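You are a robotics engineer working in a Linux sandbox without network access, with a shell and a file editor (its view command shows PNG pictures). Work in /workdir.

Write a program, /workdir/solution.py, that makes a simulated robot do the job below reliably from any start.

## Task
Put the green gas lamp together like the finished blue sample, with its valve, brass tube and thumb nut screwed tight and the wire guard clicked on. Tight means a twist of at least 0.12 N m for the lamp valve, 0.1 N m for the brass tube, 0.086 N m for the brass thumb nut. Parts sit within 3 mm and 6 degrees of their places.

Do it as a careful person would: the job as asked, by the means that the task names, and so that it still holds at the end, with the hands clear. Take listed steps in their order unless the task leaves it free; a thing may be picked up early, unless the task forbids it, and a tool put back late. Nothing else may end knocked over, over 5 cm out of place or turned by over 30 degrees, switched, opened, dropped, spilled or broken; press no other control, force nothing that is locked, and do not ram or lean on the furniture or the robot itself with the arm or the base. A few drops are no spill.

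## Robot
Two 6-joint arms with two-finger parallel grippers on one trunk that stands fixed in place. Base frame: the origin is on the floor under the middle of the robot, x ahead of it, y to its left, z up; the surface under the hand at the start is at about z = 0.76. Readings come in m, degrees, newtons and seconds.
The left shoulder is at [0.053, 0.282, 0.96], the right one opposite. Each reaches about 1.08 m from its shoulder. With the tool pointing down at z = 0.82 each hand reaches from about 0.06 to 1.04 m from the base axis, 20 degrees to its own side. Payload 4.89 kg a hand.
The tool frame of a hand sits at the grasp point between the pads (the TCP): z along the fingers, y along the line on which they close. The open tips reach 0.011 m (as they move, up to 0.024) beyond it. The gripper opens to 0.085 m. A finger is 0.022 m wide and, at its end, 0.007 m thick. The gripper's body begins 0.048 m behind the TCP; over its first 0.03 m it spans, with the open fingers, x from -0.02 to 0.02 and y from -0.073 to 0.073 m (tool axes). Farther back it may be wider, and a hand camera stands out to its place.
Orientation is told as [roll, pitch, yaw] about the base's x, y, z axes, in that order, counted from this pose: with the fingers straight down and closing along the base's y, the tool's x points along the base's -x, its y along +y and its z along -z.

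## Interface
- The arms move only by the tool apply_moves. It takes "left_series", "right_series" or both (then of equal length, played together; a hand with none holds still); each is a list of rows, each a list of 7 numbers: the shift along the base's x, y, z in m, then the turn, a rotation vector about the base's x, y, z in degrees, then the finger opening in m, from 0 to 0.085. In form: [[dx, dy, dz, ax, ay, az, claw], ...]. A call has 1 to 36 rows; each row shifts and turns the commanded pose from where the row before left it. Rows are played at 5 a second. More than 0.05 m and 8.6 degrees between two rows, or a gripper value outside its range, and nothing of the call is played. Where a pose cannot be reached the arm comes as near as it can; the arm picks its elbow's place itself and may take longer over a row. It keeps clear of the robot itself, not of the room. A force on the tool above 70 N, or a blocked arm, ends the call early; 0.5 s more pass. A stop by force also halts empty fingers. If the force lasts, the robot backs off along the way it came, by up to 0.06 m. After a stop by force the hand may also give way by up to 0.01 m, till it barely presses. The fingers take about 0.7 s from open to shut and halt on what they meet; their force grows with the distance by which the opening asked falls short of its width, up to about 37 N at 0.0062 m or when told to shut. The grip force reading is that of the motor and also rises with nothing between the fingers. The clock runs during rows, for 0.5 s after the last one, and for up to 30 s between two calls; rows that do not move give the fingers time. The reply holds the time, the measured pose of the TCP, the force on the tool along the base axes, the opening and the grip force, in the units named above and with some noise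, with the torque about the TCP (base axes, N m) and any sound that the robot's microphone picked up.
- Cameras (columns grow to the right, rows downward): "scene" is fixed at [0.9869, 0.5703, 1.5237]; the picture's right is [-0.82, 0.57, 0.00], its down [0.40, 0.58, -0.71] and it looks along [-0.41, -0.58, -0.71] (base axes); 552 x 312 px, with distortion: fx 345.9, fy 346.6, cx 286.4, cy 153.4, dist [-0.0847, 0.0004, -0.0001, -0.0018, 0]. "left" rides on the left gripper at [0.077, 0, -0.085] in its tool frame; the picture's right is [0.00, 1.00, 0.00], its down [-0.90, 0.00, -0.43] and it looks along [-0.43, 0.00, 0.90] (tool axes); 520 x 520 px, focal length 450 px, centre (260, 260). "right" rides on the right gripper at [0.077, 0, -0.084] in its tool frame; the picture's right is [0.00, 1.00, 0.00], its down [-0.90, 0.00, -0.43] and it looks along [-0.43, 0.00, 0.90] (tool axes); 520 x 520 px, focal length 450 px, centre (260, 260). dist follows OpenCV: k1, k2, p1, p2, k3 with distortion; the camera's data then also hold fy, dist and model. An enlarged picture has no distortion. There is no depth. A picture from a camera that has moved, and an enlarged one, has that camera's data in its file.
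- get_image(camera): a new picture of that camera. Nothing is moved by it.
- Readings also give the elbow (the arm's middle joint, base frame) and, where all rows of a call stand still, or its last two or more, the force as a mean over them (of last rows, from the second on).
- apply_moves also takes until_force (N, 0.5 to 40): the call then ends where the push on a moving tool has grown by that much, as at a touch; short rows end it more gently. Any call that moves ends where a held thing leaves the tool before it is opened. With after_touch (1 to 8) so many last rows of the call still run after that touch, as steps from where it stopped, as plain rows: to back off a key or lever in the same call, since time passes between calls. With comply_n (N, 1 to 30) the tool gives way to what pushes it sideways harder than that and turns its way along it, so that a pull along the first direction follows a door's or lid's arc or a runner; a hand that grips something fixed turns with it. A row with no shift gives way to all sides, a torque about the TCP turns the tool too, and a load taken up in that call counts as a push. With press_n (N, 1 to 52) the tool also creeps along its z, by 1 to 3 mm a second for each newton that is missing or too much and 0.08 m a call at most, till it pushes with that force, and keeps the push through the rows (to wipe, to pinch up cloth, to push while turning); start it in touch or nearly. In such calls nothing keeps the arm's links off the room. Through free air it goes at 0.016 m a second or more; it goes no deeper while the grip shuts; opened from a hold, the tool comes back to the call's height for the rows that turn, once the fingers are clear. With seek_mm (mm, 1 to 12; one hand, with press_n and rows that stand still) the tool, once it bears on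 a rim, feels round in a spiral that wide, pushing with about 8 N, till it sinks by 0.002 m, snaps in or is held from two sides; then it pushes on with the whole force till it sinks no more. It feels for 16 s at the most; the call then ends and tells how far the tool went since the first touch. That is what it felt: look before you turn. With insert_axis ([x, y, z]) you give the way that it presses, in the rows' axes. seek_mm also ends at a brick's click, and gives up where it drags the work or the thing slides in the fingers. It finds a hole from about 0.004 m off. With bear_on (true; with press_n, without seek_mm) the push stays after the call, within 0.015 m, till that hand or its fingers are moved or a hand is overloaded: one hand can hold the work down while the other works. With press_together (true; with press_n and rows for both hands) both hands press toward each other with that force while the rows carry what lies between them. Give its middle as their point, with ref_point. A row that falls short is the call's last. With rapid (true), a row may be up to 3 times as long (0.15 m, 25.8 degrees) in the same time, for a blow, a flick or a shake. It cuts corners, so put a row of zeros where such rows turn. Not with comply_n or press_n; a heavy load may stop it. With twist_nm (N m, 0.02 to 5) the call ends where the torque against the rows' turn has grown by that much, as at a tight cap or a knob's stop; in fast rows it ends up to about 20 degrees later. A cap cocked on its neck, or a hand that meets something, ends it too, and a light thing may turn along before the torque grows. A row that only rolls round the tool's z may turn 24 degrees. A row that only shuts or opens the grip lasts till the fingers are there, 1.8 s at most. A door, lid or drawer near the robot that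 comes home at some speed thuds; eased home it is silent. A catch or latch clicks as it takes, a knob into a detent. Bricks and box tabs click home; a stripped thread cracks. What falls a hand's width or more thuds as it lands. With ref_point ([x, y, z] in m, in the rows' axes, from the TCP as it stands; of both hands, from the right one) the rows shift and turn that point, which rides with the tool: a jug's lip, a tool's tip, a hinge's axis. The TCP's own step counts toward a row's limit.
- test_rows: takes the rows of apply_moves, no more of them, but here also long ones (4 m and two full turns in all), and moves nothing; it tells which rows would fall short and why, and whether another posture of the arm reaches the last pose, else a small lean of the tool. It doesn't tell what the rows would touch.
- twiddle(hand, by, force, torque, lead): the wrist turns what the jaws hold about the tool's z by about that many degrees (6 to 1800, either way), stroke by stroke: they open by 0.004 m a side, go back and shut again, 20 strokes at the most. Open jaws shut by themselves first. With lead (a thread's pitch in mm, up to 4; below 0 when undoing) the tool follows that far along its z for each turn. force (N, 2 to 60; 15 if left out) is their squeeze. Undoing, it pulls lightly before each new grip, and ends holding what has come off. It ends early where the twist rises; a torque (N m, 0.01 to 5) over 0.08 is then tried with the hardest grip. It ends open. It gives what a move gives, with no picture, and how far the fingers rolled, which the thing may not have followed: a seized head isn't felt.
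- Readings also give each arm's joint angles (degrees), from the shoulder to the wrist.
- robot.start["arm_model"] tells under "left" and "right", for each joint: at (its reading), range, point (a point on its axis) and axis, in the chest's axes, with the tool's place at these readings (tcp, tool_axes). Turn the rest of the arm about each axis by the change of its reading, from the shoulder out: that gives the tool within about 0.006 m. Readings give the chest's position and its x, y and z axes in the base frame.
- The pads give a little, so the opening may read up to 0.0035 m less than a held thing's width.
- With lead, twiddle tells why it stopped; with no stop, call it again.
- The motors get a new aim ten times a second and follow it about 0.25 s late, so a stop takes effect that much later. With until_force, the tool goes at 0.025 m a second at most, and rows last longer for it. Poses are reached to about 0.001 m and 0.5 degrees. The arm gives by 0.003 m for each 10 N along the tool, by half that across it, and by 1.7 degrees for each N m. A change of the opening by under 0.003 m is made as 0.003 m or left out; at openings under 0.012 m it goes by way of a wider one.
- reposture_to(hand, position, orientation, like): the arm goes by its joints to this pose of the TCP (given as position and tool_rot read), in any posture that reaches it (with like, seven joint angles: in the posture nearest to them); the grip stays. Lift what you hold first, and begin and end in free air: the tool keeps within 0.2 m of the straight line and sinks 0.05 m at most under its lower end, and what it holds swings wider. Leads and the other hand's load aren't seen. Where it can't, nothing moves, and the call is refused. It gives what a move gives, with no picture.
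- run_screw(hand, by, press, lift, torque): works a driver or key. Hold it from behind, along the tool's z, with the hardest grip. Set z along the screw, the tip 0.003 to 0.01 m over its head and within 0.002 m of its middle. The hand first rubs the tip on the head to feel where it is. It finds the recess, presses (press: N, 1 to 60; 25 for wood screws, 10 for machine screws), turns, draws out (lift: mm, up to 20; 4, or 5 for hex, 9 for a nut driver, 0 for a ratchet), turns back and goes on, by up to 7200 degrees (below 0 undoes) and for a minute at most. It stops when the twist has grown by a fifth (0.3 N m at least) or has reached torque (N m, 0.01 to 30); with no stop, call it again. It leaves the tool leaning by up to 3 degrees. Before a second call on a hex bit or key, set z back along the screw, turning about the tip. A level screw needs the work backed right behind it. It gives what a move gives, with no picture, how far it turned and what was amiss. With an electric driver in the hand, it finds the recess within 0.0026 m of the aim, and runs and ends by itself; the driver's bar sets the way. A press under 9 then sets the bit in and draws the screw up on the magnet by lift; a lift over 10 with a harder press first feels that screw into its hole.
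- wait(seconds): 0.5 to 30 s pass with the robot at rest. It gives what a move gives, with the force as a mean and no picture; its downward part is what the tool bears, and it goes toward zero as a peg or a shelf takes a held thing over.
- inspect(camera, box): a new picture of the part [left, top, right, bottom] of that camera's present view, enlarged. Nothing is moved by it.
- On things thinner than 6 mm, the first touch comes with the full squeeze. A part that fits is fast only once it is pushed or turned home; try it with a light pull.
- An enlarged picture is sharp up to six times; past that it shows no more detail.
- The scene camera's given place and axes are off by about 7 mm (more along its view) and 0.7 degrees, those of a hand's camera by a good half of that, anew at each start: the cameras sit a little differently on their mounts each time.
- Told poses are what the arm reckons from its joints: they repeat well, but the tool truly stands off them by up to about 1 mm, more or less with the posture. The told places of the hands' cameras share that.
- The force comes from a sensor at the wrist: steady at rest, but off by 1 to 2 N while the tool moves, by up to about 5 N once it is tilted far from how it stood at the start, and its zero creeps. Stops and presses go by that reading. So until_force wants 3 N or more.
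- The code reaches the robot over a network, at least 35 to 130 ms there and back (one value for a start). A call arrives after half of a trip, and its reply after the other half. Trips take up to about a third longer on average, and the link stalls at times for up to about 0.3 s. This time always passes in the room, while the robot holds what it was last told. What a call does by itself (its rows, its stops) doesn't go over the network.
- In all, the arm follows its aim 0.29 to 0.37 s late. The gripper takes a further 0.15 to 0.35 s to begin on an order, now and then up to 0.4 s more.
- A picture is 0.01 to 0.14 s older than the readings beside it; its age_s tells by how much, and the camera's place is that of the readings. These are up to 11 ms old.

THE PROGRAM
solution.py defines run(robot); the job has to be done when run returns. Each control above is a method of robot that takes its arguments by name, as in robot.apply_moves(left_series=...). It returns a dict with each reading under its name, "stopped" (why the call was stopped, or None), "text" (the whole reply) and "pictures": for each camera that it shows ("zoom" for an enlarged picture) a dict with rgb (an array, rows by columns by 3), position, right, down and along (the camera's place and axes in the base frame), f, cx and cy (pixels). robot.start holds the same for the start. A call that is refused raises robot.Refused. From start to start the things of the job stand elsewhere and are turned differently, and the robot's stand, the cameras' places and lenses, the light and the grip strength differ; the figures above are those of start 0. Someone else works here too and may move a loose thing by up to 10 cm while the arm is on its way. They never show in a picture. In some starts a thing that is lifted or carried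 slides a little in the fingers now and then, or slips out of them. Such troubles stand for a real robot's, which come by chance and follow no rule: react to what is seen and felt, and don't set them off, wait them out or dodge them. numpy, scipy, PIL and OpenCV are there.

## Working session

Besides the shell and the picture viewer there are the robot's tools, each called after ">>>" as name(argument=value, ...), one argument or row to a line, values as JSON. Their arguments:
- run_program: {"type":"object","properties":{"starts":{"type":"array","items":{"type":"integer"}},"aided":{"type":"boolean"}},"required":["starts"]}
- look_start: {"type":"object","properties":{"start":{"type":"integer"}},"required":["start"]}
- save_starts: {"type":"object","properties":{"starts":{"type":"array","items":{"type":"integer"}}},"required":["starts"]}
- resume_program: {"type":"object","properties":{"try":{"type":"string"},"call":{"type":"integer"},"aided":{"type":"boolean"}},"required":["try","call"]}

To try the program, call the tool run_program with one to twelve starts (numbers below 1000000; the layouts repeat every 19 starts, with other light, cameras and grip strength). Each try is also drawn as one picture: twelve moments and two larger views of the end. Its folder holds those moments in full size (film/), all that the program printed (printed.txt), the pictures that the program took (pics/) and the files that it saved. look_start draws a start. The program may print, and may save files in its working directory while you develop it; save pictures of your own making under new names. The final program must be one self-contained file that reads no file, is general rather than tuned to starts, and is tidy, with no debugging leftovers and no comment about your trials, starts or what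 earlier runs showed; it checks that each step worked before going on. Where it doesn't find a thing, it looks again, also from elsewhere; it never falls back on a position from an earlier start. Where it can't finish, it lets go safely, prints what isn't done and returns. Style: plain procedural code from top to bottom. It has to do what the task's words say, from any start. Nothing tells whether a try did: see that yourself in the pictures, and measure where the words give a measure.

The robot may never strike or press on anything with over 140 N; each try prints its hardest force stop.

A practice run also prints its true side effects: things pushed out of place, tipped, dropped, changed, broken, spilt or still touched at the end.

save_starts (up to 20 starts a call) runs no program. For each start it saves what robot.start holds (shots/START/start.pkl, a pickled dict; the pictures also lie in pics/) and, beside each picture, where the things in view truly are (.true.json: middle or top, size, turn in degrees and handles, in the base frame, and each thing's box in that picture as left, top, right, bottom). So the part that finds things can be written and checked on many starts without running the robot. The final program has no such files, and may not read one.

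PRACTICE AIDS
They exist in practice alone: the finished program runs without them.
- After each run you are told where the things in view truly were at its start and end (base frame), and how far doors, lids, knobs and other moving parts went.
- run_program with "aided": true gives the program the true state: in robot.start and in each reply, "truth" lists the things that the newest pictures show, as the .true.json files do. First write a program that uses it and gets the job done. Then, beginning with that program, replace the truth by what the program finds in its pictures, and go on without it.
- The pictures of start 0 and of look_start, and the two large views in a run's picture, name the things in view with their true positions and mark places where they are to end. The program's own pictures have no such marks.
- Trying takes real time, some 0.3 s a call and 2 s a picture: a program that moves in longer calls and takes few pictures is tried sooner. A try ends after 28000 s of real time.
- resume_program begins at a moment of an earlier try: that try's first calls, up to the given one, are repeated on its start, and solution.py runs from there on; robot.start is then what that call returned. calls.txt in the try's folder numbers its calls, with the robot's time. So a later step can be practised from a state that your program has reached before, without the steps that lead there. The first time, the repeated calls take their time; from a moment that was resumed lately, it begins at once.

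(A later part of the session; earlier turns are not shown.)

```bash
cd /workdir && cat src/30_fit.py src/40_arm.py
```

```text
# ---------------------------------------------------------------- fitting a shape to a picture

def project(view, points):
    local = (points - view["at"]) @ view["axes"]
    return view["f"] * local[..., :2] / np.maximum(local[..., 2:], 1e-4) + view["centre"]


def sample(image, pixels):
    if not pixels.size:
        return np.zeros(pixels.shape[:-1] + image.shape[2:], np.float32)
    flat = pixels.reshape(-1, pixels.shape[-2], 2).astype(np.float32)
    values = cv2.remap(image, flat[..., 0], flat[..., 1], cv2.INTER_LINEAR, borderMode=cv2.BORDER_REPLICATE)
    return values.reshape(pixels.shape[:-1] + image.shape[2:])


def in_picture(pixels, margin=2):
    return ((pixels > margin) & (pixels < 519 - margin)).all(-1)


def inside(shape, points):
    hit = np.zeros(points.shape[:-1], bool)
    for body in shape:
        local = (points - body["origin"]) @ body["axes"]
        rows, cols = body["raster"].shape
        row = np.clip(local[..., 2] * 1e4 + 1.5, 0, rows - 1).astype(int)
        col = np.minimum(np.hypot(local[..., 0], local[..., 1]) * 1e4 + 0.5, cols - 1).astype(int)
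        hit |= body["raster"][row, col] > 0
    return hit


def outline(shape, eye, hiding):
    """Points and tangents of the rims and silhouettes that show from eye, in the part's frame."""
    points, tangents = [], []
    for body in shape:
        own = (eye - body["origin"]) @ body["axes"]
        own_points, own_tangents = [], []
        for (r0, s0), (r1, s1) in zip(body["profile"], body["profile"][1:]):
            if body["rims"] and r0 > 0:
                a = np.linspace(0, 2 * np.pi, int(24 + 3000 * r0), endpoint=False)
                own_points.append(np.stack([r0 * np.cos(a), r0 * np.sin(a), s0 + 0 * a], 1))
                own_tangents.append(np.stack([-np.sin(a), np.cos(a), 0 * a], 1))
            if s1 - s0 < 2 * MM:
                continue
            cosine = (r0 + (r1 - r0) / (s1 - s0) * (own[2] - s0)) / max(np.hypot(own[0], own[1]), 1e-6)
            if abs(cosine) < 1:
                for a in np.arctan2(own[1], own[0]) + np.arccos(cosine) * np.array([-1, 1]):
                    ends = np.array([[r * np.cos(a), r * np.sin(a), s] for r, s in ((r0, s0), (r1, s1))])
                    t = np.linspace(0.08, 0.92, min(24, int(2 + 700 * (s1 - s0))))[:, None]
                    own_points.append(ends[0] + t * (ends[1] - ends[0]))
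                    own_tangents.append(np.tile(unit(ends[1] - ends[0]), (len(t), 1)))
        if own_points:
            points.append(np.vstack(own_points) @ body["axes"].T + body["origin"])
            tangents.append(np.vstack(own_tangents) @ body["axes"].T)
    points, tangents = np.vstack(points + [np.zeros((0, 3))]), np.vstack(tangents + [np.zeros((0, 3))])
    rays = (eye - points) / np.linalg.norm(eye - points, axis=1, keepdims=True)
    steps = np.r_[0.5:6:0.5, 6:100:1.5] * MM
    shows = ~inside(hiding, points[:, None] + rays[:, None] * steps[:, None]).any(1)
    return points[shows], tangents[shows]


def edges_in(view, name, pose):
    """The part's visible edge points (base frame), their pixels and their normals in the picture."""
    at, axes = pose
    part = OWNER.get(name, name)
    on_lamp = part in now.built or at[2] > TABLE + 0.08 and gap(at, now.things["cartridge"][0]) < 0.01
    hiding = [body for body in stacked({part, *now.built} if on_lamp else [part], name) if body["paint"] != CLEAR or name != "glass"]
    points, tangents = outline(SHAPES[name], (view["at"] - at) @ axes, hiding)
    points, tangents = points @ axes.T + at, tangents @ axes.T
    pixels = project(view, points)
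    along = project(view, points + tangents * 1e-4) - pixels
    normals = along[:, ::-1] * [1, -1] / np.maximum(np.linalg.norm(along, axis=1, keepdims=True), 1e-9)
    between_fingers = np.abs((points - view["tool"][0]) @ view["tool"][1][:, 1]) < view["opening"] / 2
    keep = in_picture(pixels) & (between_fingers | (sample(view["fingers"], pixels) < 0.5))
    keep &= sample(view["screened"], pixels) < 0.5
    return points[keep], pixels[keep], normals[keep]


def nearest_edges(view, pixels, normals, reach):
    """How far along each normal the picture's edge lies (pixels), and how clear it is (0 to 1)."""
    offsets = np.linspace(-reach, reach, 25)
    step = max(1.0, reach / 12)
    image = cv2.GaussianBlur(view["image"], (0, 0), step * 0.8)
    line = pixels[:, None] + normals[:, None] * offsets[:, None]
    slope = np.linalg.norm(sample(image, line + normals[:, None] * step) - sample(image, line - normals[:, None] * step), axis=2)
    peak = (slope[:, 1:-1] >= slope[:, :-2]) & (slope[:, 1:-1] > slope[:, 2:])
    merit = peak * np.sqrt(slope[:, 1:-1]) * np.exp(-0.5 * (offsets[1:-1] / (0.6 * reach)) ** 2)
    best = merit.argmax(1) + 1
    before, top, after = (slope[np.arange(len(best)), best + k] for k in (-1, 0, 1))
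    shift = np.clip(0.5 * (before - after) / np.minimum(before - 2 * top + after, -1e-6), -0.5, 0.5)
    clarity = np.clip((top - 0.05) / 0.15, 0, 1) * peak.any(1)
    return offsets[best] + shift * (offsets[1] - offsets[0]), clarity


def best_shifts(view, name, pose, radius):
    """Slides the outline across the picture by up to radius (m); gives (score, shift in pixels) of the best places."""
    _, pixels, normals = edges_in(view, name, pose)
    if len(pixels) < 20:
        return [(0.0, np.zeros(2))]
    reach = radius * view["f"] / np.linalg.norm(pose[0] - view["at"])
    step = max(1.0, reach / 24)
    image = cv2.GaussianBlur(view["image"], (0, 0), step * 0.8)
    dx, dy = (cv2.Sobel(image, -1, *order, scale=step / 4) for order in ((1, 0), (0, 1)))
    tensor = np.dstack([(dx * dx).sum(2), 2 * (dx * dy).sum(2), (dy * dy).sum(2)])
    line = np.arange(-reach, reach + step / 2, step)
    shifts = np.stack(np.meshgrid(line, line), -1).reshape(-1, 2)
    thin = slice(None, None, 1 + len(pixels) // 300)
    nx, ny = normals[thin].T
    values = sample(tensor, pixels[thin] + shifts[:, None])
    across = np.sqrt(np.maximum((values * np.stack([nx * nx, nx * ny, ny * ny], 1)).sum(2), 0))
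    lengthwise = np.sqrt(np.maximum((values * np.stack([ny * ny, -nx * ny, nx * nx], 1)).sum(2), 0))
    slope = np.maximum(across - lengthwise, 0)
    scores = (slope / (slope + 0.12)).mean(1).astype(np.float32)
    peaks = np.flatnonzero(scores == cv2.dilate(scores.reshape(len(line), -1), np.ones((3, 3), np.uint8)).ravel())
    return [(scores[peak], shifts[peak]) for peak in peaks[np.argsort(-scores[peaks])[:3]]]


def refine(views, name, pose, slack, frame=np.eye(3), reaches=(1.5, 1.0, 0.6, 0.4, 0.3, 0.3), prior=None):
    """Pulls the pose onto the pictures' edges. slack: how far it may be off along (mm) and
    about (degrees) the axes of frame. Gives the pose and the share of the outline that matches."""
    slack = np.array(slack, float) * np.repeat([MM, np.pi / 180], 3) + 1e-7
    at, axes = pose
    prior = pose if prior is None else prior
    match = 0.0
    for reach in reaches:
        middle = at + axes[:, 2] * MIDDLE[name]
        gone = np.r_[middle - prior[0] - prior[1][:, 2] * MIDDLE[name], Rotation.from_matrix(axes @ prior[1].T).as_rotvec()]
        normal = np.eye(6)
        pull = -(gone.reshape(2, 3) @ frame).ravel() / slack
        matches = []
        for view in views:
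            points, pixels, normals = edges_in(view, name, (at, axes))
            if len(points) < 20:
                return (at, axes), 0.0
            size = np.linalg.norm(middle - view["at"]) / view["f"]
            span = max(reach * MM / size, 2.0)
            offset, clarity = nearest_edges(view, pixels, normals, span)
            moves = [axis * 1e-5 for axis in frame.T] + [np.cross(axis, points - middle) * 1e-5 for axis in frame.T]
            slopes = np.stack([((project(view, points + m) - pixels) * normals).sum(1) for m in moves], 1) * 1e5 * slack
            weight = clarity / (1 + (offset / (0.4 * span)) ** 2) / (0.6 * span) ** 2
            normal += slopes.T @ (slopes * weight[:, None])
            pull += slopes.T @ (offset * weight)
            matches.append(np.minimum(2 * clarity, 1) * (np.abs(offset) < 0.6 * span))
        shift, spin = (np.linalg.solve(normal, pull) * slack).reshape(2, 3) @ frame.T
        axes = Rotation.from_rotvec(spin).as_matrix() @ axes
        at = middle + shift - axes[:, 2] * MIDDLE[name]
        match = np.concatenate(matches).mean()
    return (at, axes), match


def ray_to_plane(view, pixel, point, normal=UP):
    ray = np.append((pixel - view["centre"]) / view["f"], 1) @ view["axes"].T
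    return view["at"] + ray * ((point - view["at"]) @ normal) / (ray @ normal)


def slides(view, name, poses, radius, normal=UP):
    """Shifts each pose in a plane by up to radius. Gives (shifted pose, pose) where the outline matches, the best first."""
    found = []
    for pose in poses:
        middle = middle_of(name, pose)
        for score, shift in best_shifts(view, name, pose, radius):
            found.append((score, shifted(pose, ray_to_plane(view, project(view, middle) + shift, middle, normal) - middle), pose))
    return [entry[1:] for entry in best_first(found)]


def best_of(fits):
    return max(fits, key=lambda fit: fit[1])


# ---------------------------------------------------------------- the arms: reach and clearance

LIMITS = np.array([[-120, 120], [-60, 105], [14, 155], [-55, 260], [26, 143], [-168, 168]])
UPPER_ARM, FOREARM, WRIST_SIDE, WRIST_AHEAD, TOOL_LENGTH = 0.425, 0.392, 0.134, 0.1, 0.242
PARKING = np.array([0.42, 0.54, 1.08])  # where the left hand waits while the right one works; mirrored for the right


def shoulder(hand):
    return np.array([0.06, 0.42 * SIDE[hand], 0.96])


def reach_to(at):
    return min(gap(at, shoulder(hand)) for hand in SIDE)


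def joints_for(hand, pose):
    """The six joint angles that put the tool at pose, elbow up; the elbow's is 0 when out of reach."""
    side, x, z = SIDE[hand], pose[1][:, 0], pose[1][:, 2]
    wrist = pose[0] - TOOL_LENGTH * z - shoulder(hand)
    swing = np.arctan2(wrist[1], wrist[0]) + np.arcsin(side * WRIST_SIDE / max(np.hypot(*wrist[:2]), WRIST_SIDE))
    ahead = heading(np.degrees(swing))
    across = cross(UP, ahead)
    link = unit(cross(across, -z) + 1e-9)
    pitch = np.arctan2(-link[2], link @ ahead)
    out, rise = wrist @ ahead - WRIST_AHEAD * np.cos(pitch), wrist[2] + WRIST_AHEAD * np.sin(pitch)
    elbow = np.arccos(np.clip((out ** 2 + rise ** 2 - UPPER_ARM ** 2 - FOREARM ** 2) / (2 * UPPER_ARM * FOREARM), -1, 1))
    lift = np.arctan2(out, rise) - np.arctan2(FOREARM * np.sin(elbow), UPPER_ARM + FOREARM * np.cos(elbow))
    roll = -side * np.arctan2(x @ cross(z, -link), x @ -link)
    return np.degrees([-side * swing, lift, elbow, lift + elbow - pitch, np.arccos(np.clip(-side * z @ across, -1, 1)), roll])


def links_at(hand, joints):
    """The elbow, the three corners of the wrist, and the tool's axes at these joint angles."""
    side = SIDE[hand]
    _, lift, elbow, wrist, lean, roll = np.radians(joints)
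    ahead = heading(-side * joints[0])
    across = cross(UP, ahead)
    link = ahead * np.cos(lift + elbow - wrist) - UP * np.sin(lift + elbow - wrist)
    corners = shoulder(hand) + np.cumsum([UPPER_ARM * (ahead * np.sin(lift) + UP * np.cos(lift)),
                                          FOREARM * (ahead * np.sin(lift + elbow) + UP * np.cos(lift + elbow)),
                                          -side * WRIST_SIDE * across, WRIST_AHEAD * link], 0)
    z = -side * across * np.cos(lean) - cross(link, across) * np.sin(lean)
    x = -link * np.cos(roll) + side * cross(z, link) * np.sin(roll)
    return corners, np.stack([x, cross(z, x), z], 1)


def tip_length(opening):
    """How far the finger tips reach beyond the TCP."""
    return np.interp(opening / MM, [8, 20, 32, 50, 60, 70, 85], [24.5, 24.3, 23.5, 20.8, 19.1, 16.3, 10.9]) * MM


PAD = 0.011  # half a pad's width


def tip_height(pose, opening):
    """How far the lowest corner of the fingers is over the table."""
    return pose[0][2] + pose[1][2] @ [0, 0, tip_length(opening)] - np.abs(pose[1][2]) @ [PAD, opening / 2 + 0.007, 0] - TABLE


def hand_balls(opening):
    """Balls (x, y, z, radius) that cover the gripper, in the tool frame; the first twelve are the tips."""
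    half, tip = opening / MM / 2, tip_length(opening) / MM
    balls = [(x, s * (half + 3.5), tip - z, 4) for z in (4, 9) for x in (-7.5, 0, 7.5) for s in (-1, 1)]
    balls += [(x, s * (half + 7), tip - z, 8) for z in (15, 24, 33) for x in (-4.5, 4.5) for s in (-1, 1)]
    balls += [(0, s * y, z, r) for s in (-1, 1)
              for y, z, r in ((half + 12, tip - 48, 16), (half + 20, tip - 64, 19), (48 + 0.15 * half, -78, 19), (24, -68, 21))]
    balls += [(0, 0, -68, 21), (81, 0, -99, 20), (55, 0, -112, 12)] + [(0, 0, z, 43) for z in range(-120, -290, -32)]
    return np.array(balls) * MM


# Balls along each part's own axis: (height, radius) in mm.
BALLS = dict(valve=[(15, 23), (28, 20)], holder=[(8, 33)], tube=[(7, 11), (20, 11), (30, 7)], burner=[(8, 14)],
             mantle=[(8, 12), (23, 12)], glass=[(10, 27), (39, 29), (68, 27)], guard=[(6, 33), (40, 35), (74, 33), (105, 10)],
             hood=[(8, 39)], nut=[(6, 13)])
# Each thing's rough outline: (radius, up to this height) in mm.
STEPS = dict(cartridge=[(58, 22), (55, 72), (41, 88), (18, 103)], sample=[(59, 75), (41, 235), (14, 256)],
             valve=[(16, 34), (4, 43)], holder=[(33, 15)], tube=[(9, 35)], burner=[(11, 21)], mantle=[(11, 33)],
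             glass=[(25, 78)], guard=[(32, 85), (9, 114)], hood=[(38, 6), (22, 10), (11, 21)], nut=[(11, 13)])


def posts_of(name, pose):
    """Vertical cylinders (x, y, radius, top) that cover a thing."""
    at, axes = pose
    steps = np.array(STEPS[name]) * MM
    if not is_lying(pose):
        found = [(*at[:2], r, at[2] + h * (axes[2, 2] > 0)) for r, h in steps]
    else:
        found, across = [], unit(cross(UP, axes[:, 2]))
        for height in np.linspace(0.004, steps[-1, 1] - 0.004, int(steps[-1, 1] / 0.012) + 2):
            r, middle = steps[steps[:, 1] >= height][0, 0], at + axes[:, 2] * height
            for aside in np.linspace(-1, 1, int(r / 0.007)) * max(r - 0.009, 0) if r > 0.014 else [0]:
                found.append((*(middle + across * aside)[:2], min(r + MM, 0.011), middle[2] + r))
    if name == "valve":
        knob = at + axes @ [0.022, 0, 0.0177]
        found.append((*knob[:2], 0.011, knob[2] + 0.008))
    if name in ("cartridge", "sample"):
        found += [(*(at + axes @ heading(a) * r)[:2], 0.015, at[2] + 0.02) for a in FEET for r in (0.065, 0.082)]
    return found


def posts(*without):
    things = [post for name, pose in now.things.items() if name not in without for post in posts_of(name, pose)]
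    return np.array(things + now.clutter + [(9, 9, 0, 0)])


def distances(points, around):
    """From each point to the nearest post."""
    beside = np.hypot(points[:, :1] - around[:, 0], points[:, 1:2] - around[:, 1]) - around[:, 2]
    return np.sqrt((np.maximum(beside, 0) ** 2 + np.maximum(points[:, 2:] - around[:, 3], 0) ** 2).min(1))


def clearance(hand, pose, opening, around, load=None):
    """The least room (m) between the arm with its load and the posts or the table; -1 if out of reach."""
    joints = joints_for(hand, pose)
    if (joints < LIMITS[:, 0]).any() or (joints > LIMITS[:, 1]).any():
        return -1.0
    corners, balls = links_at(hand, joints)[0], hand_balls(opening)
    if gap(corners[-1], PARKING * [1, -SIDE[hand], 1]) < 0.2:
        return -1.0
    if load:
        name, held = load
        balls = np.vstack([balls] + [[*(held[0] + held[1][:, 2] * h * MM), r * MM] for h, r in BALLS[name]])
    steps = np.array([-0.25, 0, 0.25, 0.5, 0.75, 0.88, 1])[:, None]
    arm = np.vstack([a + steps * (b - a) for a, b in zip(corners, corners[1:])])
    centres = np.vstack([arm, balls[:, :3] @ pose[1].T + pose[0]])
    radii = np.r_[np.full(len(arm), 0.05), balls[:, 3]]
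    room = (distances(centres, around) - radii).min()
    bulky = np.r_[0:len(arm), len(arm) + 24:len(centres) - (len(BALLS[load[0]]) if load else 0)]
    return min(room, (centres[bulky, 2] - radii[bulky]).min() - TABLE)


# ---------------------------------------------------------------- the arms: moving

def call(control, **arguments):
    try:
        now.reading = getattr(now.robot, control)(**arguments)
    except now.robot.Refused as refusal:
        raise Setback(f"{control} was refused: {refusal}")
    now.sounds += [text for text in now.reading["text"].splitlines() if text.startswith("heard")]
    return now.reading


def tool(hand):
    """The measured pose of the TCP, in heights that put the table at TABLE."""
    rotation = Rotation.from_euler("xyz", now.reading[hand + "_tool_rot"], degrees=True).as_matrix()
    return np.array(now.reading[hand + "_position"]) - UP * now.rise[hand], rotation @ tool_axes(0)


def width(hand):
    return now.reading[hand + "_grip_width"]


def play(hand, poses, **options):
    """Plays the poses, one a row. Gives the reason if the robot stopped early."""
    rows = [[*(b[0] - a[0]), *turn_between(a[1], b[1]), now.claw[hand]] for a, b in zip([now.aim[hand]] + poses, poses)]
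    for first in range(0, len(rows), 36):
        stopped = call("apply_moves", **{hand + "_series": np.array(rows[first:first + 36]).tolist()}, **options)["stopped"]
        if stopped:
            now.aim[hand] = tool(hand)
            if "left the tool" in stopped:
                name, now.load[hand] = (now.load[hand] or ["part"])[0], None
                raise Setback(f"the {name} has slipped out of the fingers")
            return stopped
    now.aim[hand] = poses[-1]
    return None


def between(start, end, share):
    spin = Rotation.from_rotvec(turn_between(start[1], end[1]) * share, degrees=True).as_matrix()
    return start[0] + (end[0] - start[0]) * share, spin @ start[1]


def line(start, end, step):
    count = int(max(np.linalg.norm(end[0] - start[0]) / step, np.linalg.norm(turn_between(start[1], end[1])) / 8)) + 1
    return [between(start, end, share) for share in np.arange(1, count + 1) / count]


def glide(hand, poses, **options):
    """Plays poses in free air, lets the arm settle and takes note of what it falls short by."""
    stopped = play(hand, poses + poses[-1:] * 2, **options)
    if stopped:
        raise Setback(f"the {hand} hand was stopped: {stopped}")
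    off = np.linalg.norm(tool(hand)[0] - poses[-1][0])
    if off > 0.008:
        now.aim[hand] = tool(hand)
        raise Setback(f"the {hand} hand fell {off / MM:.0f} mm short")
    now.aim[hand] = between(poses[-1], tool(hand), 0.5 if off < MM else 1)


def move(hand, pose, step=0.02):
    glide(hand, line(now.aim[hand], pose, step))


def feel(hand, pose, force, step=0.002):
    """Moves straight toward pose till something pushes back; tells whether it did."""
    return bool(play(hand, line(now.aim[hand], pose, step), until_force=force))


def set_claw(hand, opening, pause=1):
    now.claw[hand] = float(np.clip(opening, 0, 0.085))
    play(hand, [now.aim[hand]] * pause)


def sweep(hand, start, end, step):
    """Poses on a straight line, with the wrist's joints turning evenly, so that none winds up."""
    first, last = joints_for(hand, start), joints_for(hand, end)
    if np.abs(last - first)[4:].max() < 45 and np.linalg.norm(turn_between(start[1], end[1])) < 45:
        return line(start, end, step)
    count = int(max(np.linalg.norm(end[0] - start[0]) / step, np.linalg.norm(turn_between(start[1], end[1])) / 7.5)) + 1
    while True:
        poses = [(start[0] + (end[0] - start[0]) * t, links_at(hand, first + (last - first) * t)[1])
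                 for t in np.arange(1, count + 1) / count]
        widest = max(np.linalg.norm(turn_between(a[1], b[1])) for a, b in zip([start] + poses, poses))
        if widest < 8.2:
            return poses
        count = int(count * widest / 8) + 1


HIGH = TABLE + 0.14  # with the TCP this high, the fingers pass over any loose part


def ways(start, end, loaded):
    """Many ways from one point to another by two points between, the best first. An empty hand
    crosses high if it can; a load is kept low, where it has not far to fall."""
    via = np.tile([start, start, end, end], (1800, 1, 1))
    level, uneven, sloping = via[:500], via[500:900], via[900:]
    level[:, 1:3, 2] = max(start[2], end[2]) + np.r_[np.arange(16) * 0.015, now.chance.uniform(-0.05, 0.2, 484)][:, None]
    uneven[:, 1:3, 2] += now.chance.uniform(0, 0.25, (400, 2))
    via[16:900, 1:3] += now.chance.normal([-0.04, 0, 0], [0.06, 0.06, 0.02], (884, 2, 3))
    sloping[:, 1] += (end - start) * now.chance.uniform(-0.4, 0.9, (900, 1)).clip(0) * [1, 1, 0]
    sloping[:, 1] += now.chance.uniform([-0.05, -0.03, 0], [0.03, 0.03, 0.08], (900, 3))
    sloping[:, 2] += (sloping[:, 1] - end) * now.chance.uniform([0, 0, -0.4], [0.8, 0.8, 1], (900, 3)).clip(0)
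    lengths, heights = np.linalg.norm(np.diff(via, axis=1), axis=2), via[..., 2] - TABLE
    if loaded:
        costs = (lengths * (1 + 15 * (heights[:, 1:] + heights[:, :-1]))).sum(1) / 4
    else:
        costs = lengths.sum(1) + 2 * lengths[:, 1] * (via[:, 1:3, 2].min(1) < HIGH)
    return via[np.argsort(costs + np.repeat([0, 0.06, 0.25, 0.02 if loaded else 0.25], [16, 484, 400, 900]))]


def route(hand, start, end, openings, load):
    """The best way that keeps clear, as three legs: away, across and on to the end. The fingers have
    one opening on the first and another on the rest."""
    around, options = posts(), ways(start[0], end[0], bool(load))
    ends = [(pose[0], clearance(hand, pose, opening, around, load)) for pose, opening in zip((start, end), openings)]

    def is_clear(pose, opening, margin):
        need = min([margin] + [max(room, -0.004) - 0.002 + 0.15 * np.linalg.norm(pose[0] - at) for at, room in ends])
        far_from_ends = min(np.linalg.norm(pose[0] - at) for at, _ in ends) > 0.03
        if tip_height(pose, opening) < (0.015 if far_from_ends else min(0.002, tip_height(start, opening) - MM)):
            return False
        if load and far_from_ends:
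            at, axes = compose(pose, load[1])
            lowest = min(at[2] + axes[2, 2] * h * MM - r * MM for h, r in BALLS[load[0]])
            if lowest < TABLE + 0.01 or inset(at) < 0.02:
                return False
        return clearance(hand, pose, opening, around, load) >= need

    step = 0.025 if load else 0.04
    for margin in (0.025, 0.012):
        for way in options:
            first, second = (way[1], start[1]), (way[2], end[1])
            if not (is_clear(first, max(openings), margin) and is_clear(second, openings[1], margin)):
                continue
            legs = [line(start, first, step), sweep(hand, first, second, step), line(second, end, step)]
            if all(is_clear(pose, opening, margin) for leg, opening in zip(legs, (openings[0], max(openings), openings[1])) for pose in leg):
                return [leg + leg[-1:] for leg in legs]
    raise Setback(f"no clear way for the {hand} hand")


def travel(hand, pose, opening=None):
    """A longer move round whatever is in the way. The other hand makes room first. Down among the
    parts it goes by feel, since one of them may have been moved."""
    for other in SIDE:
        if other != hand and not now.parked[other]:
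            park(other)
    now.parked[hand] = False
    up, across, down = route(hand, now.aim[hand], pose, (width(hand), opening or width(hand)), now.load[hand])
    if opening and abs(opening - width(hand)) > 2 * MM:
        glide(hand, up)
        up, now.claw[hand] = [], min(float(opening), 0.085)
    hanging = np.linalg.norm(now.load[hand][1][0]) if now.load[hand] else 0
    if pose[0][2] - hanging > HIGH or across[-1][0][2] - pose[0][2] < 0.01:
        glide(hand, up + across + down)
    else:
        count = sum(at[2] - hanging > HIGH for at, _ in down)
        glide(hand, up + across + down[:count])
        glide(hand, down[count:], until_force=10)


def park(hand):
    pose = PARKING * [1, SIDE[hand], 1], tool_axes(0)
    glide(hand, sum(route(hand, now.aim[hand], pose, [width(hand)] * 2, None), []))
    now.parked[hand] = True


def inset(at):
    """How far a point lies inside the table's edges."""
    near, far, right, left = now.table
    return min(at[0] - near, far - at[0], at[1] - right, left - at[1])
```

```bash
cd /workdir && cat src/50_camera.py src/55_find.py
```

```text
# ---------------------------------------------------------------- taking pictures

def middle_of(name, pose):
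    return pose[0] + pose[1][:, 2] * MIDDLE[name]


def blot(view, mask, points):
    """Fills in the part of the picture that the points span."""
    points = points[(points - view["at"]) @ view["axes"][:, 2] > 0.01]
    if len(points) > 2:
        cv2.fillConvexPoly(mask, cv2.convexHull(np.clip(project(view, points), -2e4, 2e4).astype(np.int32)), 1)


def hull_of(shape, pose, grown=0.0):
    """For each of a shape's solids, points round it."""
    ring = np.array([heading(a) for a in range(0, 360, 20)])
    return [(np.vstack([ring * (r + grown) + UP * (s + way * grown) for r, s in body["profile"] for way in (-1, 1)])
             @ body["axes"].T + body["origin"]) @ pose[1].T + pose[0] for body in shape]


def camera_of(hand, pose):
    """A hand's camera with its tool at pose."""
    at, axes = compose(pose, now.mount[hand])
    return dict(at=at, axes=axes, f=450, centre=259.5)


def view_from(hand, picture):
    view = dict(camera_of(hand, tool(hand)), f=picture["f"], centre=np.array([picture["cx"], picture["cy"]]) - 0.5,
                rgb=picture["rgb"], image=np.log(picture["rgb"].astype(np.float32) + 30), hand=hand, tool=tool(hand),
                opening=width(hand), fingers=np.zeros((520, 520), np.float32), screened=np.zeros((520, 520), np.float32))
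    half, tip, grown = width(hand) / MM / 2, tip_length(width(hand)) / MM, 0.6 if now.calibrated[hand] else 5
    for side in (-1, 1):
        for x, ys, zs in ((11, (half, half + 7.5), (tip - 38, tip)), (11, (half, half + 14), (tip - 38, tip - 5)),
                          (19, (half - 2, half + 36), (tip - 62, tip - 33))):
            box = np.array([(a * (x + grown), side * (y + b * grown), z + c * grown)
                            for a in (-1, 1) for y, b in zip(ys, (-1, 1)) for z, c in zip(zs, (-1, 1))]) * MM
            blot(view, view["fingers"], box @ view["tool"][1].T + view["tool"][0])
    return view


def wide_view(hand):
    return view_from(hand, now.robot.get_image(camera=hand)["pictures"][hand])


def close_view(hand, name, pose, spare=0.006):
    """An enlarged picture of a part where it is thought to be."""
    points = np.vstack(hull_of(SHAPES[name], pose, spare))
    pixels = np.clip(project(camera_of(hand, tool(hand)), points), 0, 520)
    size = int(np.clip(np.ptp(pixels, axis=0).max(), 88, 500))
    corner = np.clip((pixels.min(0) + pixels.max(0) - size) / 2, 0, 520 - size).astype(int)
    box = [*corner.tolist(), *(corner + size).tolist()]
    view = view_from(hand, now.robot.inspect(camera=hand, box=box)["pictures"]["zoom"])
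    distance = gap(view["at"], middle_of(name, pose))
    in_front = {other: at for other, at in now.things.items()
                if pose[0][2] < TABLE + 0.04 and gap(at[0], pose[0]) > 0.02 and gap(view["at"], middle_of(other, at)) < distance}
    if now.load[hand]:
        in_front[now.load[hand][0]] = compose(view["tool"], now.load[hand][1])
    for other, at in in_front.items():
        for points in hull_of(SHAPES[other], at, 2 * MM) if other != name else []:
            blot(view, view["screened"], points)
    return view


# ---------------------------------------------------------------- finding things on the table

def hues_of(view):
    """The picture in the terms of the paints: zero is the wood, the commonest warm colour."""
    logs = np.log(cv2.GaussianBlur(view["rgb"], (0, 0), 0.7).astype(np.float32) + 8)
    hues = np.dstack([logs[..., 0] - logs[..., 1], logs[..., 2] - logs[..., 1], logs.mean(2)])
    warmth = hues[..., 0] - hues[..., 1]
    return hues - np.median(hues[np.abs(warmth - np.percentile(warmth, 85)) < 0.25], 0)


def stressed(hues):
    """Lightness counts less than colour, and not at all on wood, where the shadows lie."""
    weight = 0.45 * np.clip(np.hypot(hues[..., 0], hues[..., 1]) * 5 - 0.6, 0, 1)
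    return np.stack([hues[..., 0], hues[..., 1], hues[..., 2] * weight], -1).astype(np.float32)


def seen_in(view, image, points):
    """The image's values at points of the room; NaN where they are out of sight."""
    pixels = project(view, points)
    return np.where(in_picture(pixels) & (sample(view["fingers"], pixels) < 0.5), sample(image, pixels), np.nan)


def cells(step):
    """Points of the table's plane, as far as the arms can come."""
    return np.stack(np.meshgrid(np.arange(0.3, 1.16, step), np.arange(-0.8, 0.8, step), [TABLE], indexing="ij"), -1)[:, :, 0]


def find_table(views):
    """The table's near, far, right and left edge, from where the wood shows."""
    grid = cells(0.005)
    wood = np.zeros(grid.shape[:2], np.uint8)
    for view in views:
        wood |= seen_in(view, np.linalg.norm(view["hues"][..., :2], axis=2), grid) < 0.22
    wood = cv2.morphologyEx(cv2.medianBlur(wood, 5), cv2.MORPH_OPEN, np.ones((9, 9), np.uint8))
    count, labels = cv2.connectedComponents(wood)
    if count < 2:
        raise Setback("no table shows")
    top = grid[labels == np.bincount(labels[labels > 0]).argmax()]
    return top[:, 0].min(), top[:, 0].max(), top[:, 1].min(), top[:, 1].max()


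def shape_of(name):
    return stacked(now.built) if name == "cartridge" else SHAPES[name]


def skin_of(shape):
    """Points all over a shape, and their paints."""
    points, paints = [], []
    for body in shape:
        for a, b in zip(body["profile"], body["profile"][1:]):
            for r, s in np.linspace(a, b, int(np.linalg.norm(b - a) / 0.0008) + 2):
                around = np.linspace(0, 2 * np.pi, int(r * 8000) + 4)
                points.append(np.stack([r * np.cos(around), r * np.sin(around), s + 0 * around], 1) @ body["axes"].T + body["origin"])
                paints.append(np.tile(RIM if body["paint"] == CLEAR and a[1] == b[1] > 0 else body["paint"], (len(around), 1)))
    return np.vstack(points), stressed(np.vstack(paints))


def likeness(view, skin, pose, reach):
    """Paints the part into the view, up to reach pixels off. Gives the best likeness (0 to 1), the
    share of the part that is in sight, and the shift."""
    points = skin[0] @ pose[1].T + pose[0]
    pixels = np.round(project(view, points)).astype(int)
    if not in_picture(pixels, reach + 9 - BORDER).all():
        return 0.0, 0.0, np.zeros(2)
    corner, size = pixels.min(0) - 7, np.ptp(pixels, axis=0) + 15
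    order = np.argsort(points @ -view["axes"][:, 2])
    painted = np.zeros((size[1], size[0], 3), np.float32)
    painted[tuple((pixels - corner)[order, ::-1].T)] = skin[1][order]
    near = cv2.dilate(painted.any(2).astype(np.float32), np.ones((15, 15), np.uint8))
    painted = cv2.GaussianBlur(painted, (0, 0), 1.0)
    x, y = corner + BORDER - reach
    window = np.s_[y:y + size[1] + 2 * reach, x:x + size[0] + 2 * reach]
    free = view["free"][window]
    hues = view["padded"][window] * free[..., None]
    power = (painted ** 2).sum(2)
    both, own, theirs = (cv2.matchTemplate(a, b, cv2.TM_CCORR)
                         for a, b in ((hues, painted), (free, power), ((hues ** 2).sum(2), near)))
    scores = 2 * both / (own + theirs + 1e-3)
    best = np.unravel_index((scores * np.minimum(own / power.sum() + 0.4, 1)).argmax(), scores.shape)
    return scores[best], own[best] / power.sum(), np.array(best[::-1]) - reach


BORDER = 150
# Lying: the foot's height over the table (mm), the tilt, and the rolls (degrees).
LYING = dict(valve=(16, 90, (78, -78)), tube=(8.5, 90, (0,)), guard=(33.2, 97.3, (0,)), burner=(11, 90, (0,)),
             mantle=(9.5, 87, (0,)), glass=(25, 90, (0,)), nut=(10.9, 90, (0,)))

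# Upside down: the foot's height over the table (mm).
UPSET = dict(holder=15, hood=21, nut=13)


def rests(name):
    """The ways in which a part can rest on the table, with its middle over the origin."""
    yaws = dict(cartridge=range(0, 120, 8), sample=range(0, 120, 8), valve=range(0, 360, 20), guard=range(0, 90, 15))
    ways = [(0, turn(UP, yaw)) for yaw in yaws.get(name, [0])]
    if name in LYING:
        height, tilt, rolls = LYING[name]
        headings = range(0, 180 if name in ("glass", "nut") else 360, 10 if name == "guard" else 20)
        ways += [(height, turn(UP, yaw) @ turn(EY, tilt) @ turn(UP, roll)) for roll in rolls for yaw in headings]
    if name in UPSET:
        ways.append((UPSET[name], turn(EX, 180)))
    return [(UP * (TABLE + height * MM) - axes[:, 2] * [1, 1, 0] * MIDDLE[name], axes) for height, axes in ways]


def open_up(view, things):
    """Notes the pixels that show the table, or something on it other than these things."""
    top, taken = np.zeros((2, 520, 520), np.float32)
    near, far, right, left = now.table
    blot(view, top, np.array([(x, y, TABLE) for x in (near + 0.006, far + 0.3) for y in (right + 0.006, left - 0.006)]))
    for name, pose in things.items():
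        for points in hull_of(SHAPES[name], pose, 0.004):
            blot(view, taken, points)
    view["free"] = np.pad(top * (1 - taken) * (1 - view["fingers"]), BORDER)
    view["padded"] = np.pad(stressed(view["hues"]), ((BORDER, BORDER), (BORDER, BORDER), (0, 0)))


# Half the size of a thing's main patch of colour, and that patch's height over the table (mm).
PATCH = dict(sample=(50, 70), cartridge=(50, 70), valve=(17, 18), holder=(30, 8), tube=(11, 10), burner=(10, 10),
             mantle=(11, 17), glass=(30, 50), guard=(45, 28), hood=(35, 8), nut=(10, 8))


def hints(view, name):
    """(strength, place, view) wherever a patch of about the thing's colour and size shows within reach."""
    paint, hues = stressed(np.array(SHAPES[name][0]["paint"])), view["padded"]
    alike = np.clip(hues @ paint / (paint @ paint), 0, 1) * (hues @ unit(paint) > 0.8 * np.linalg.norm(hues, axis=2))
    spread = PATCH[name][0] * MM * view["f"] / (view["at"][2] - TABLE) * 0.6
    alike = cv2.resize((alike * view["free"]).astype(np.float32), None, fx=0.5, fy=0.5, interpolation=cv2.INTER_AREA)
    blobs = cv2.GaussianBlur(alike, (0, 0), spread / 2) - cv2.GaussianBlur(alike, (0, 0), spread)
    for row, col in np.argwhere((blobs == cv2.dilate(blobs, np.ones((9, 9), np.uint8))) & (blobs > 0.02)):
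        at = ray_to_plane(view, np.array([col, row]) * 2 + 0.5 - BORDER, UP * (TABLE + PATCH[name][1] * MM)) * [1, 1, 0]
        if reach_to(at) < 1.02:
            yield blobs[row, col], at, view


def rated(views, view, skin, name, pose):
    """(score, name, pose) after a fit to one view's edges; the score draws on all views."""
    match = 0.7
    if name in ORDER:
        pose, match = refine([view], name, pose, slack_of(name, pose), level_frame(pose), (4, 3, 2, 2))
    scores, shares = np.array([likeness(other, skin, pose, 12)[:2] for other in views]).T
    return 0.7 * scores @ shares ** 2 / ((shares ** 2).sum() + 0.1) + 0.3 * match - 0.03 * is_upset(pose), name, pose


def best_rest(view, skin, name, ways, at):
    """The way to rest, and the place near at, in which the thing looks most like the picture; None if it doesn't."""
    for _ in range(3):
        trials = [(*likeness(view, skin, shifted(way, at), 8 + PATCH[name][0] // 2), shifted(way, at)) for way in ways]
        score, _, shift, pose = max(trials, key=lambda trial: trial[0] * min(trial[1] + 0.4, 1))
        if score < 0.35:
            return None
        middle = middle_of(name, pose)
        by = ray_to_plane(view, project(view, middle) + shift, middle) - middle
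        at = at + by
        if np.abs(shift).max() < 6 + PATCH[name][0] // 4:
            break
    return shifted(pose, by)


def candidates(views, name):
    """(score, name, pose) for the places where the thing might be."""
    skin, tried, found = skin_of(shape_of(name)), [], []
    kinds = [[way for way in rests(name) if abs(tilt_of(way) - tilt) < 20] for tilt in (0, 90, 180)]
    for _, at, view in best_first(hint for view in views for hint in hints(view, name)):
        if len(tried) >= (12 if name in ORDER else 3) or any(gap(at, other) < PATCH[name][0] * MM / 2 + 0.004 for other in tried):
            continue
        tried.append(at)
        poses = [best_rest(view, skin, name, ways, at) for ways in kinds if ways]
        found += [rated(views, view, skin, name, pose) for pose in poses if pose is not None]
    return found


def locate(views, wanted):
    """The poses of the wanted things that show. The big and plain ones go first and are then left out."""
    things = {}
    for group in (["sample"], ["cartridge"], ["hood", "valve"], ["holder", "tube", "nut", "mantle"], ["burner", "guard", "glass"],
                  ORDER):
        for view in views:
            open_up(view, things)
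        found = [entry for name in group if name in wanted and name not in things for entry in candidates(views, name)]
        for score, name, pose in best_first(found):
            middle = middle_of(name, pose)
            taken = any(gap(middle, post) < post[2] + 0.003 for other in things for post in posts_of(other, things[other]))
            if score > 0.62 and name not in things and not taken and inset(middle) > 0:
                things[name] = pose
        if "cartridge" in things:
            things.update({name: shifted(things["cartridge"], UP * SEAT[name]) for name in now.built})
    return things


def find_clutter(views, things):
    """Posts for whatever else stands on the table: columns that no view looks through."""
    grid = cells(0.015)
    columns = grid.reshape(-1, 1, 3) + UP * np.arange(0.004, 0.25, 0.01)[:, None]
    odd = []
    for view in views:
        open_up(view, things)
        strange = (np.hypot(view["hues"][..., 0], view["hues"][..., 1]) > 0.25) | (view["hues"][..., 2] < -0.6)
        strange = cv2.morphologyEx(strange.astype(np.float32), cv2.MORPH_CLOSE, np.ones((9, 9), np.uint8))
        free = view["free"][BORDER:-BORDER, BORDER:-BORDER] > 0
        odd.append(seen_in(view, np.where(free, strange, np.nan).astype(np.float32), columns))
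    filled = ~(np.array(odd) < 0.5).any(0) & (np.array(odd) > 0.5).any(0)
    levels = np.cumprod(filled, 1).sum(1).reshape(grid.shape[:2]).astype(np.uint8)
    levels = np.minimum(levels, np.maximum(cv2.medianBlur(levels, 3), 1))
    known = np.array([post for name, pose in things.items() for post in posts_of(name, pose)] + [(9, 9, 0, 0)])
    places, heights = grid[levels > 0], levels[levels > 0] * 0.01
    return [(*at[:2], 0.012, TABLE + height) for at, height, apart in zip(places, heights, distances(places, known))
            if apart > 0.02 and inset(at) > 0.02 and reach_to(at) < 1.05]
```

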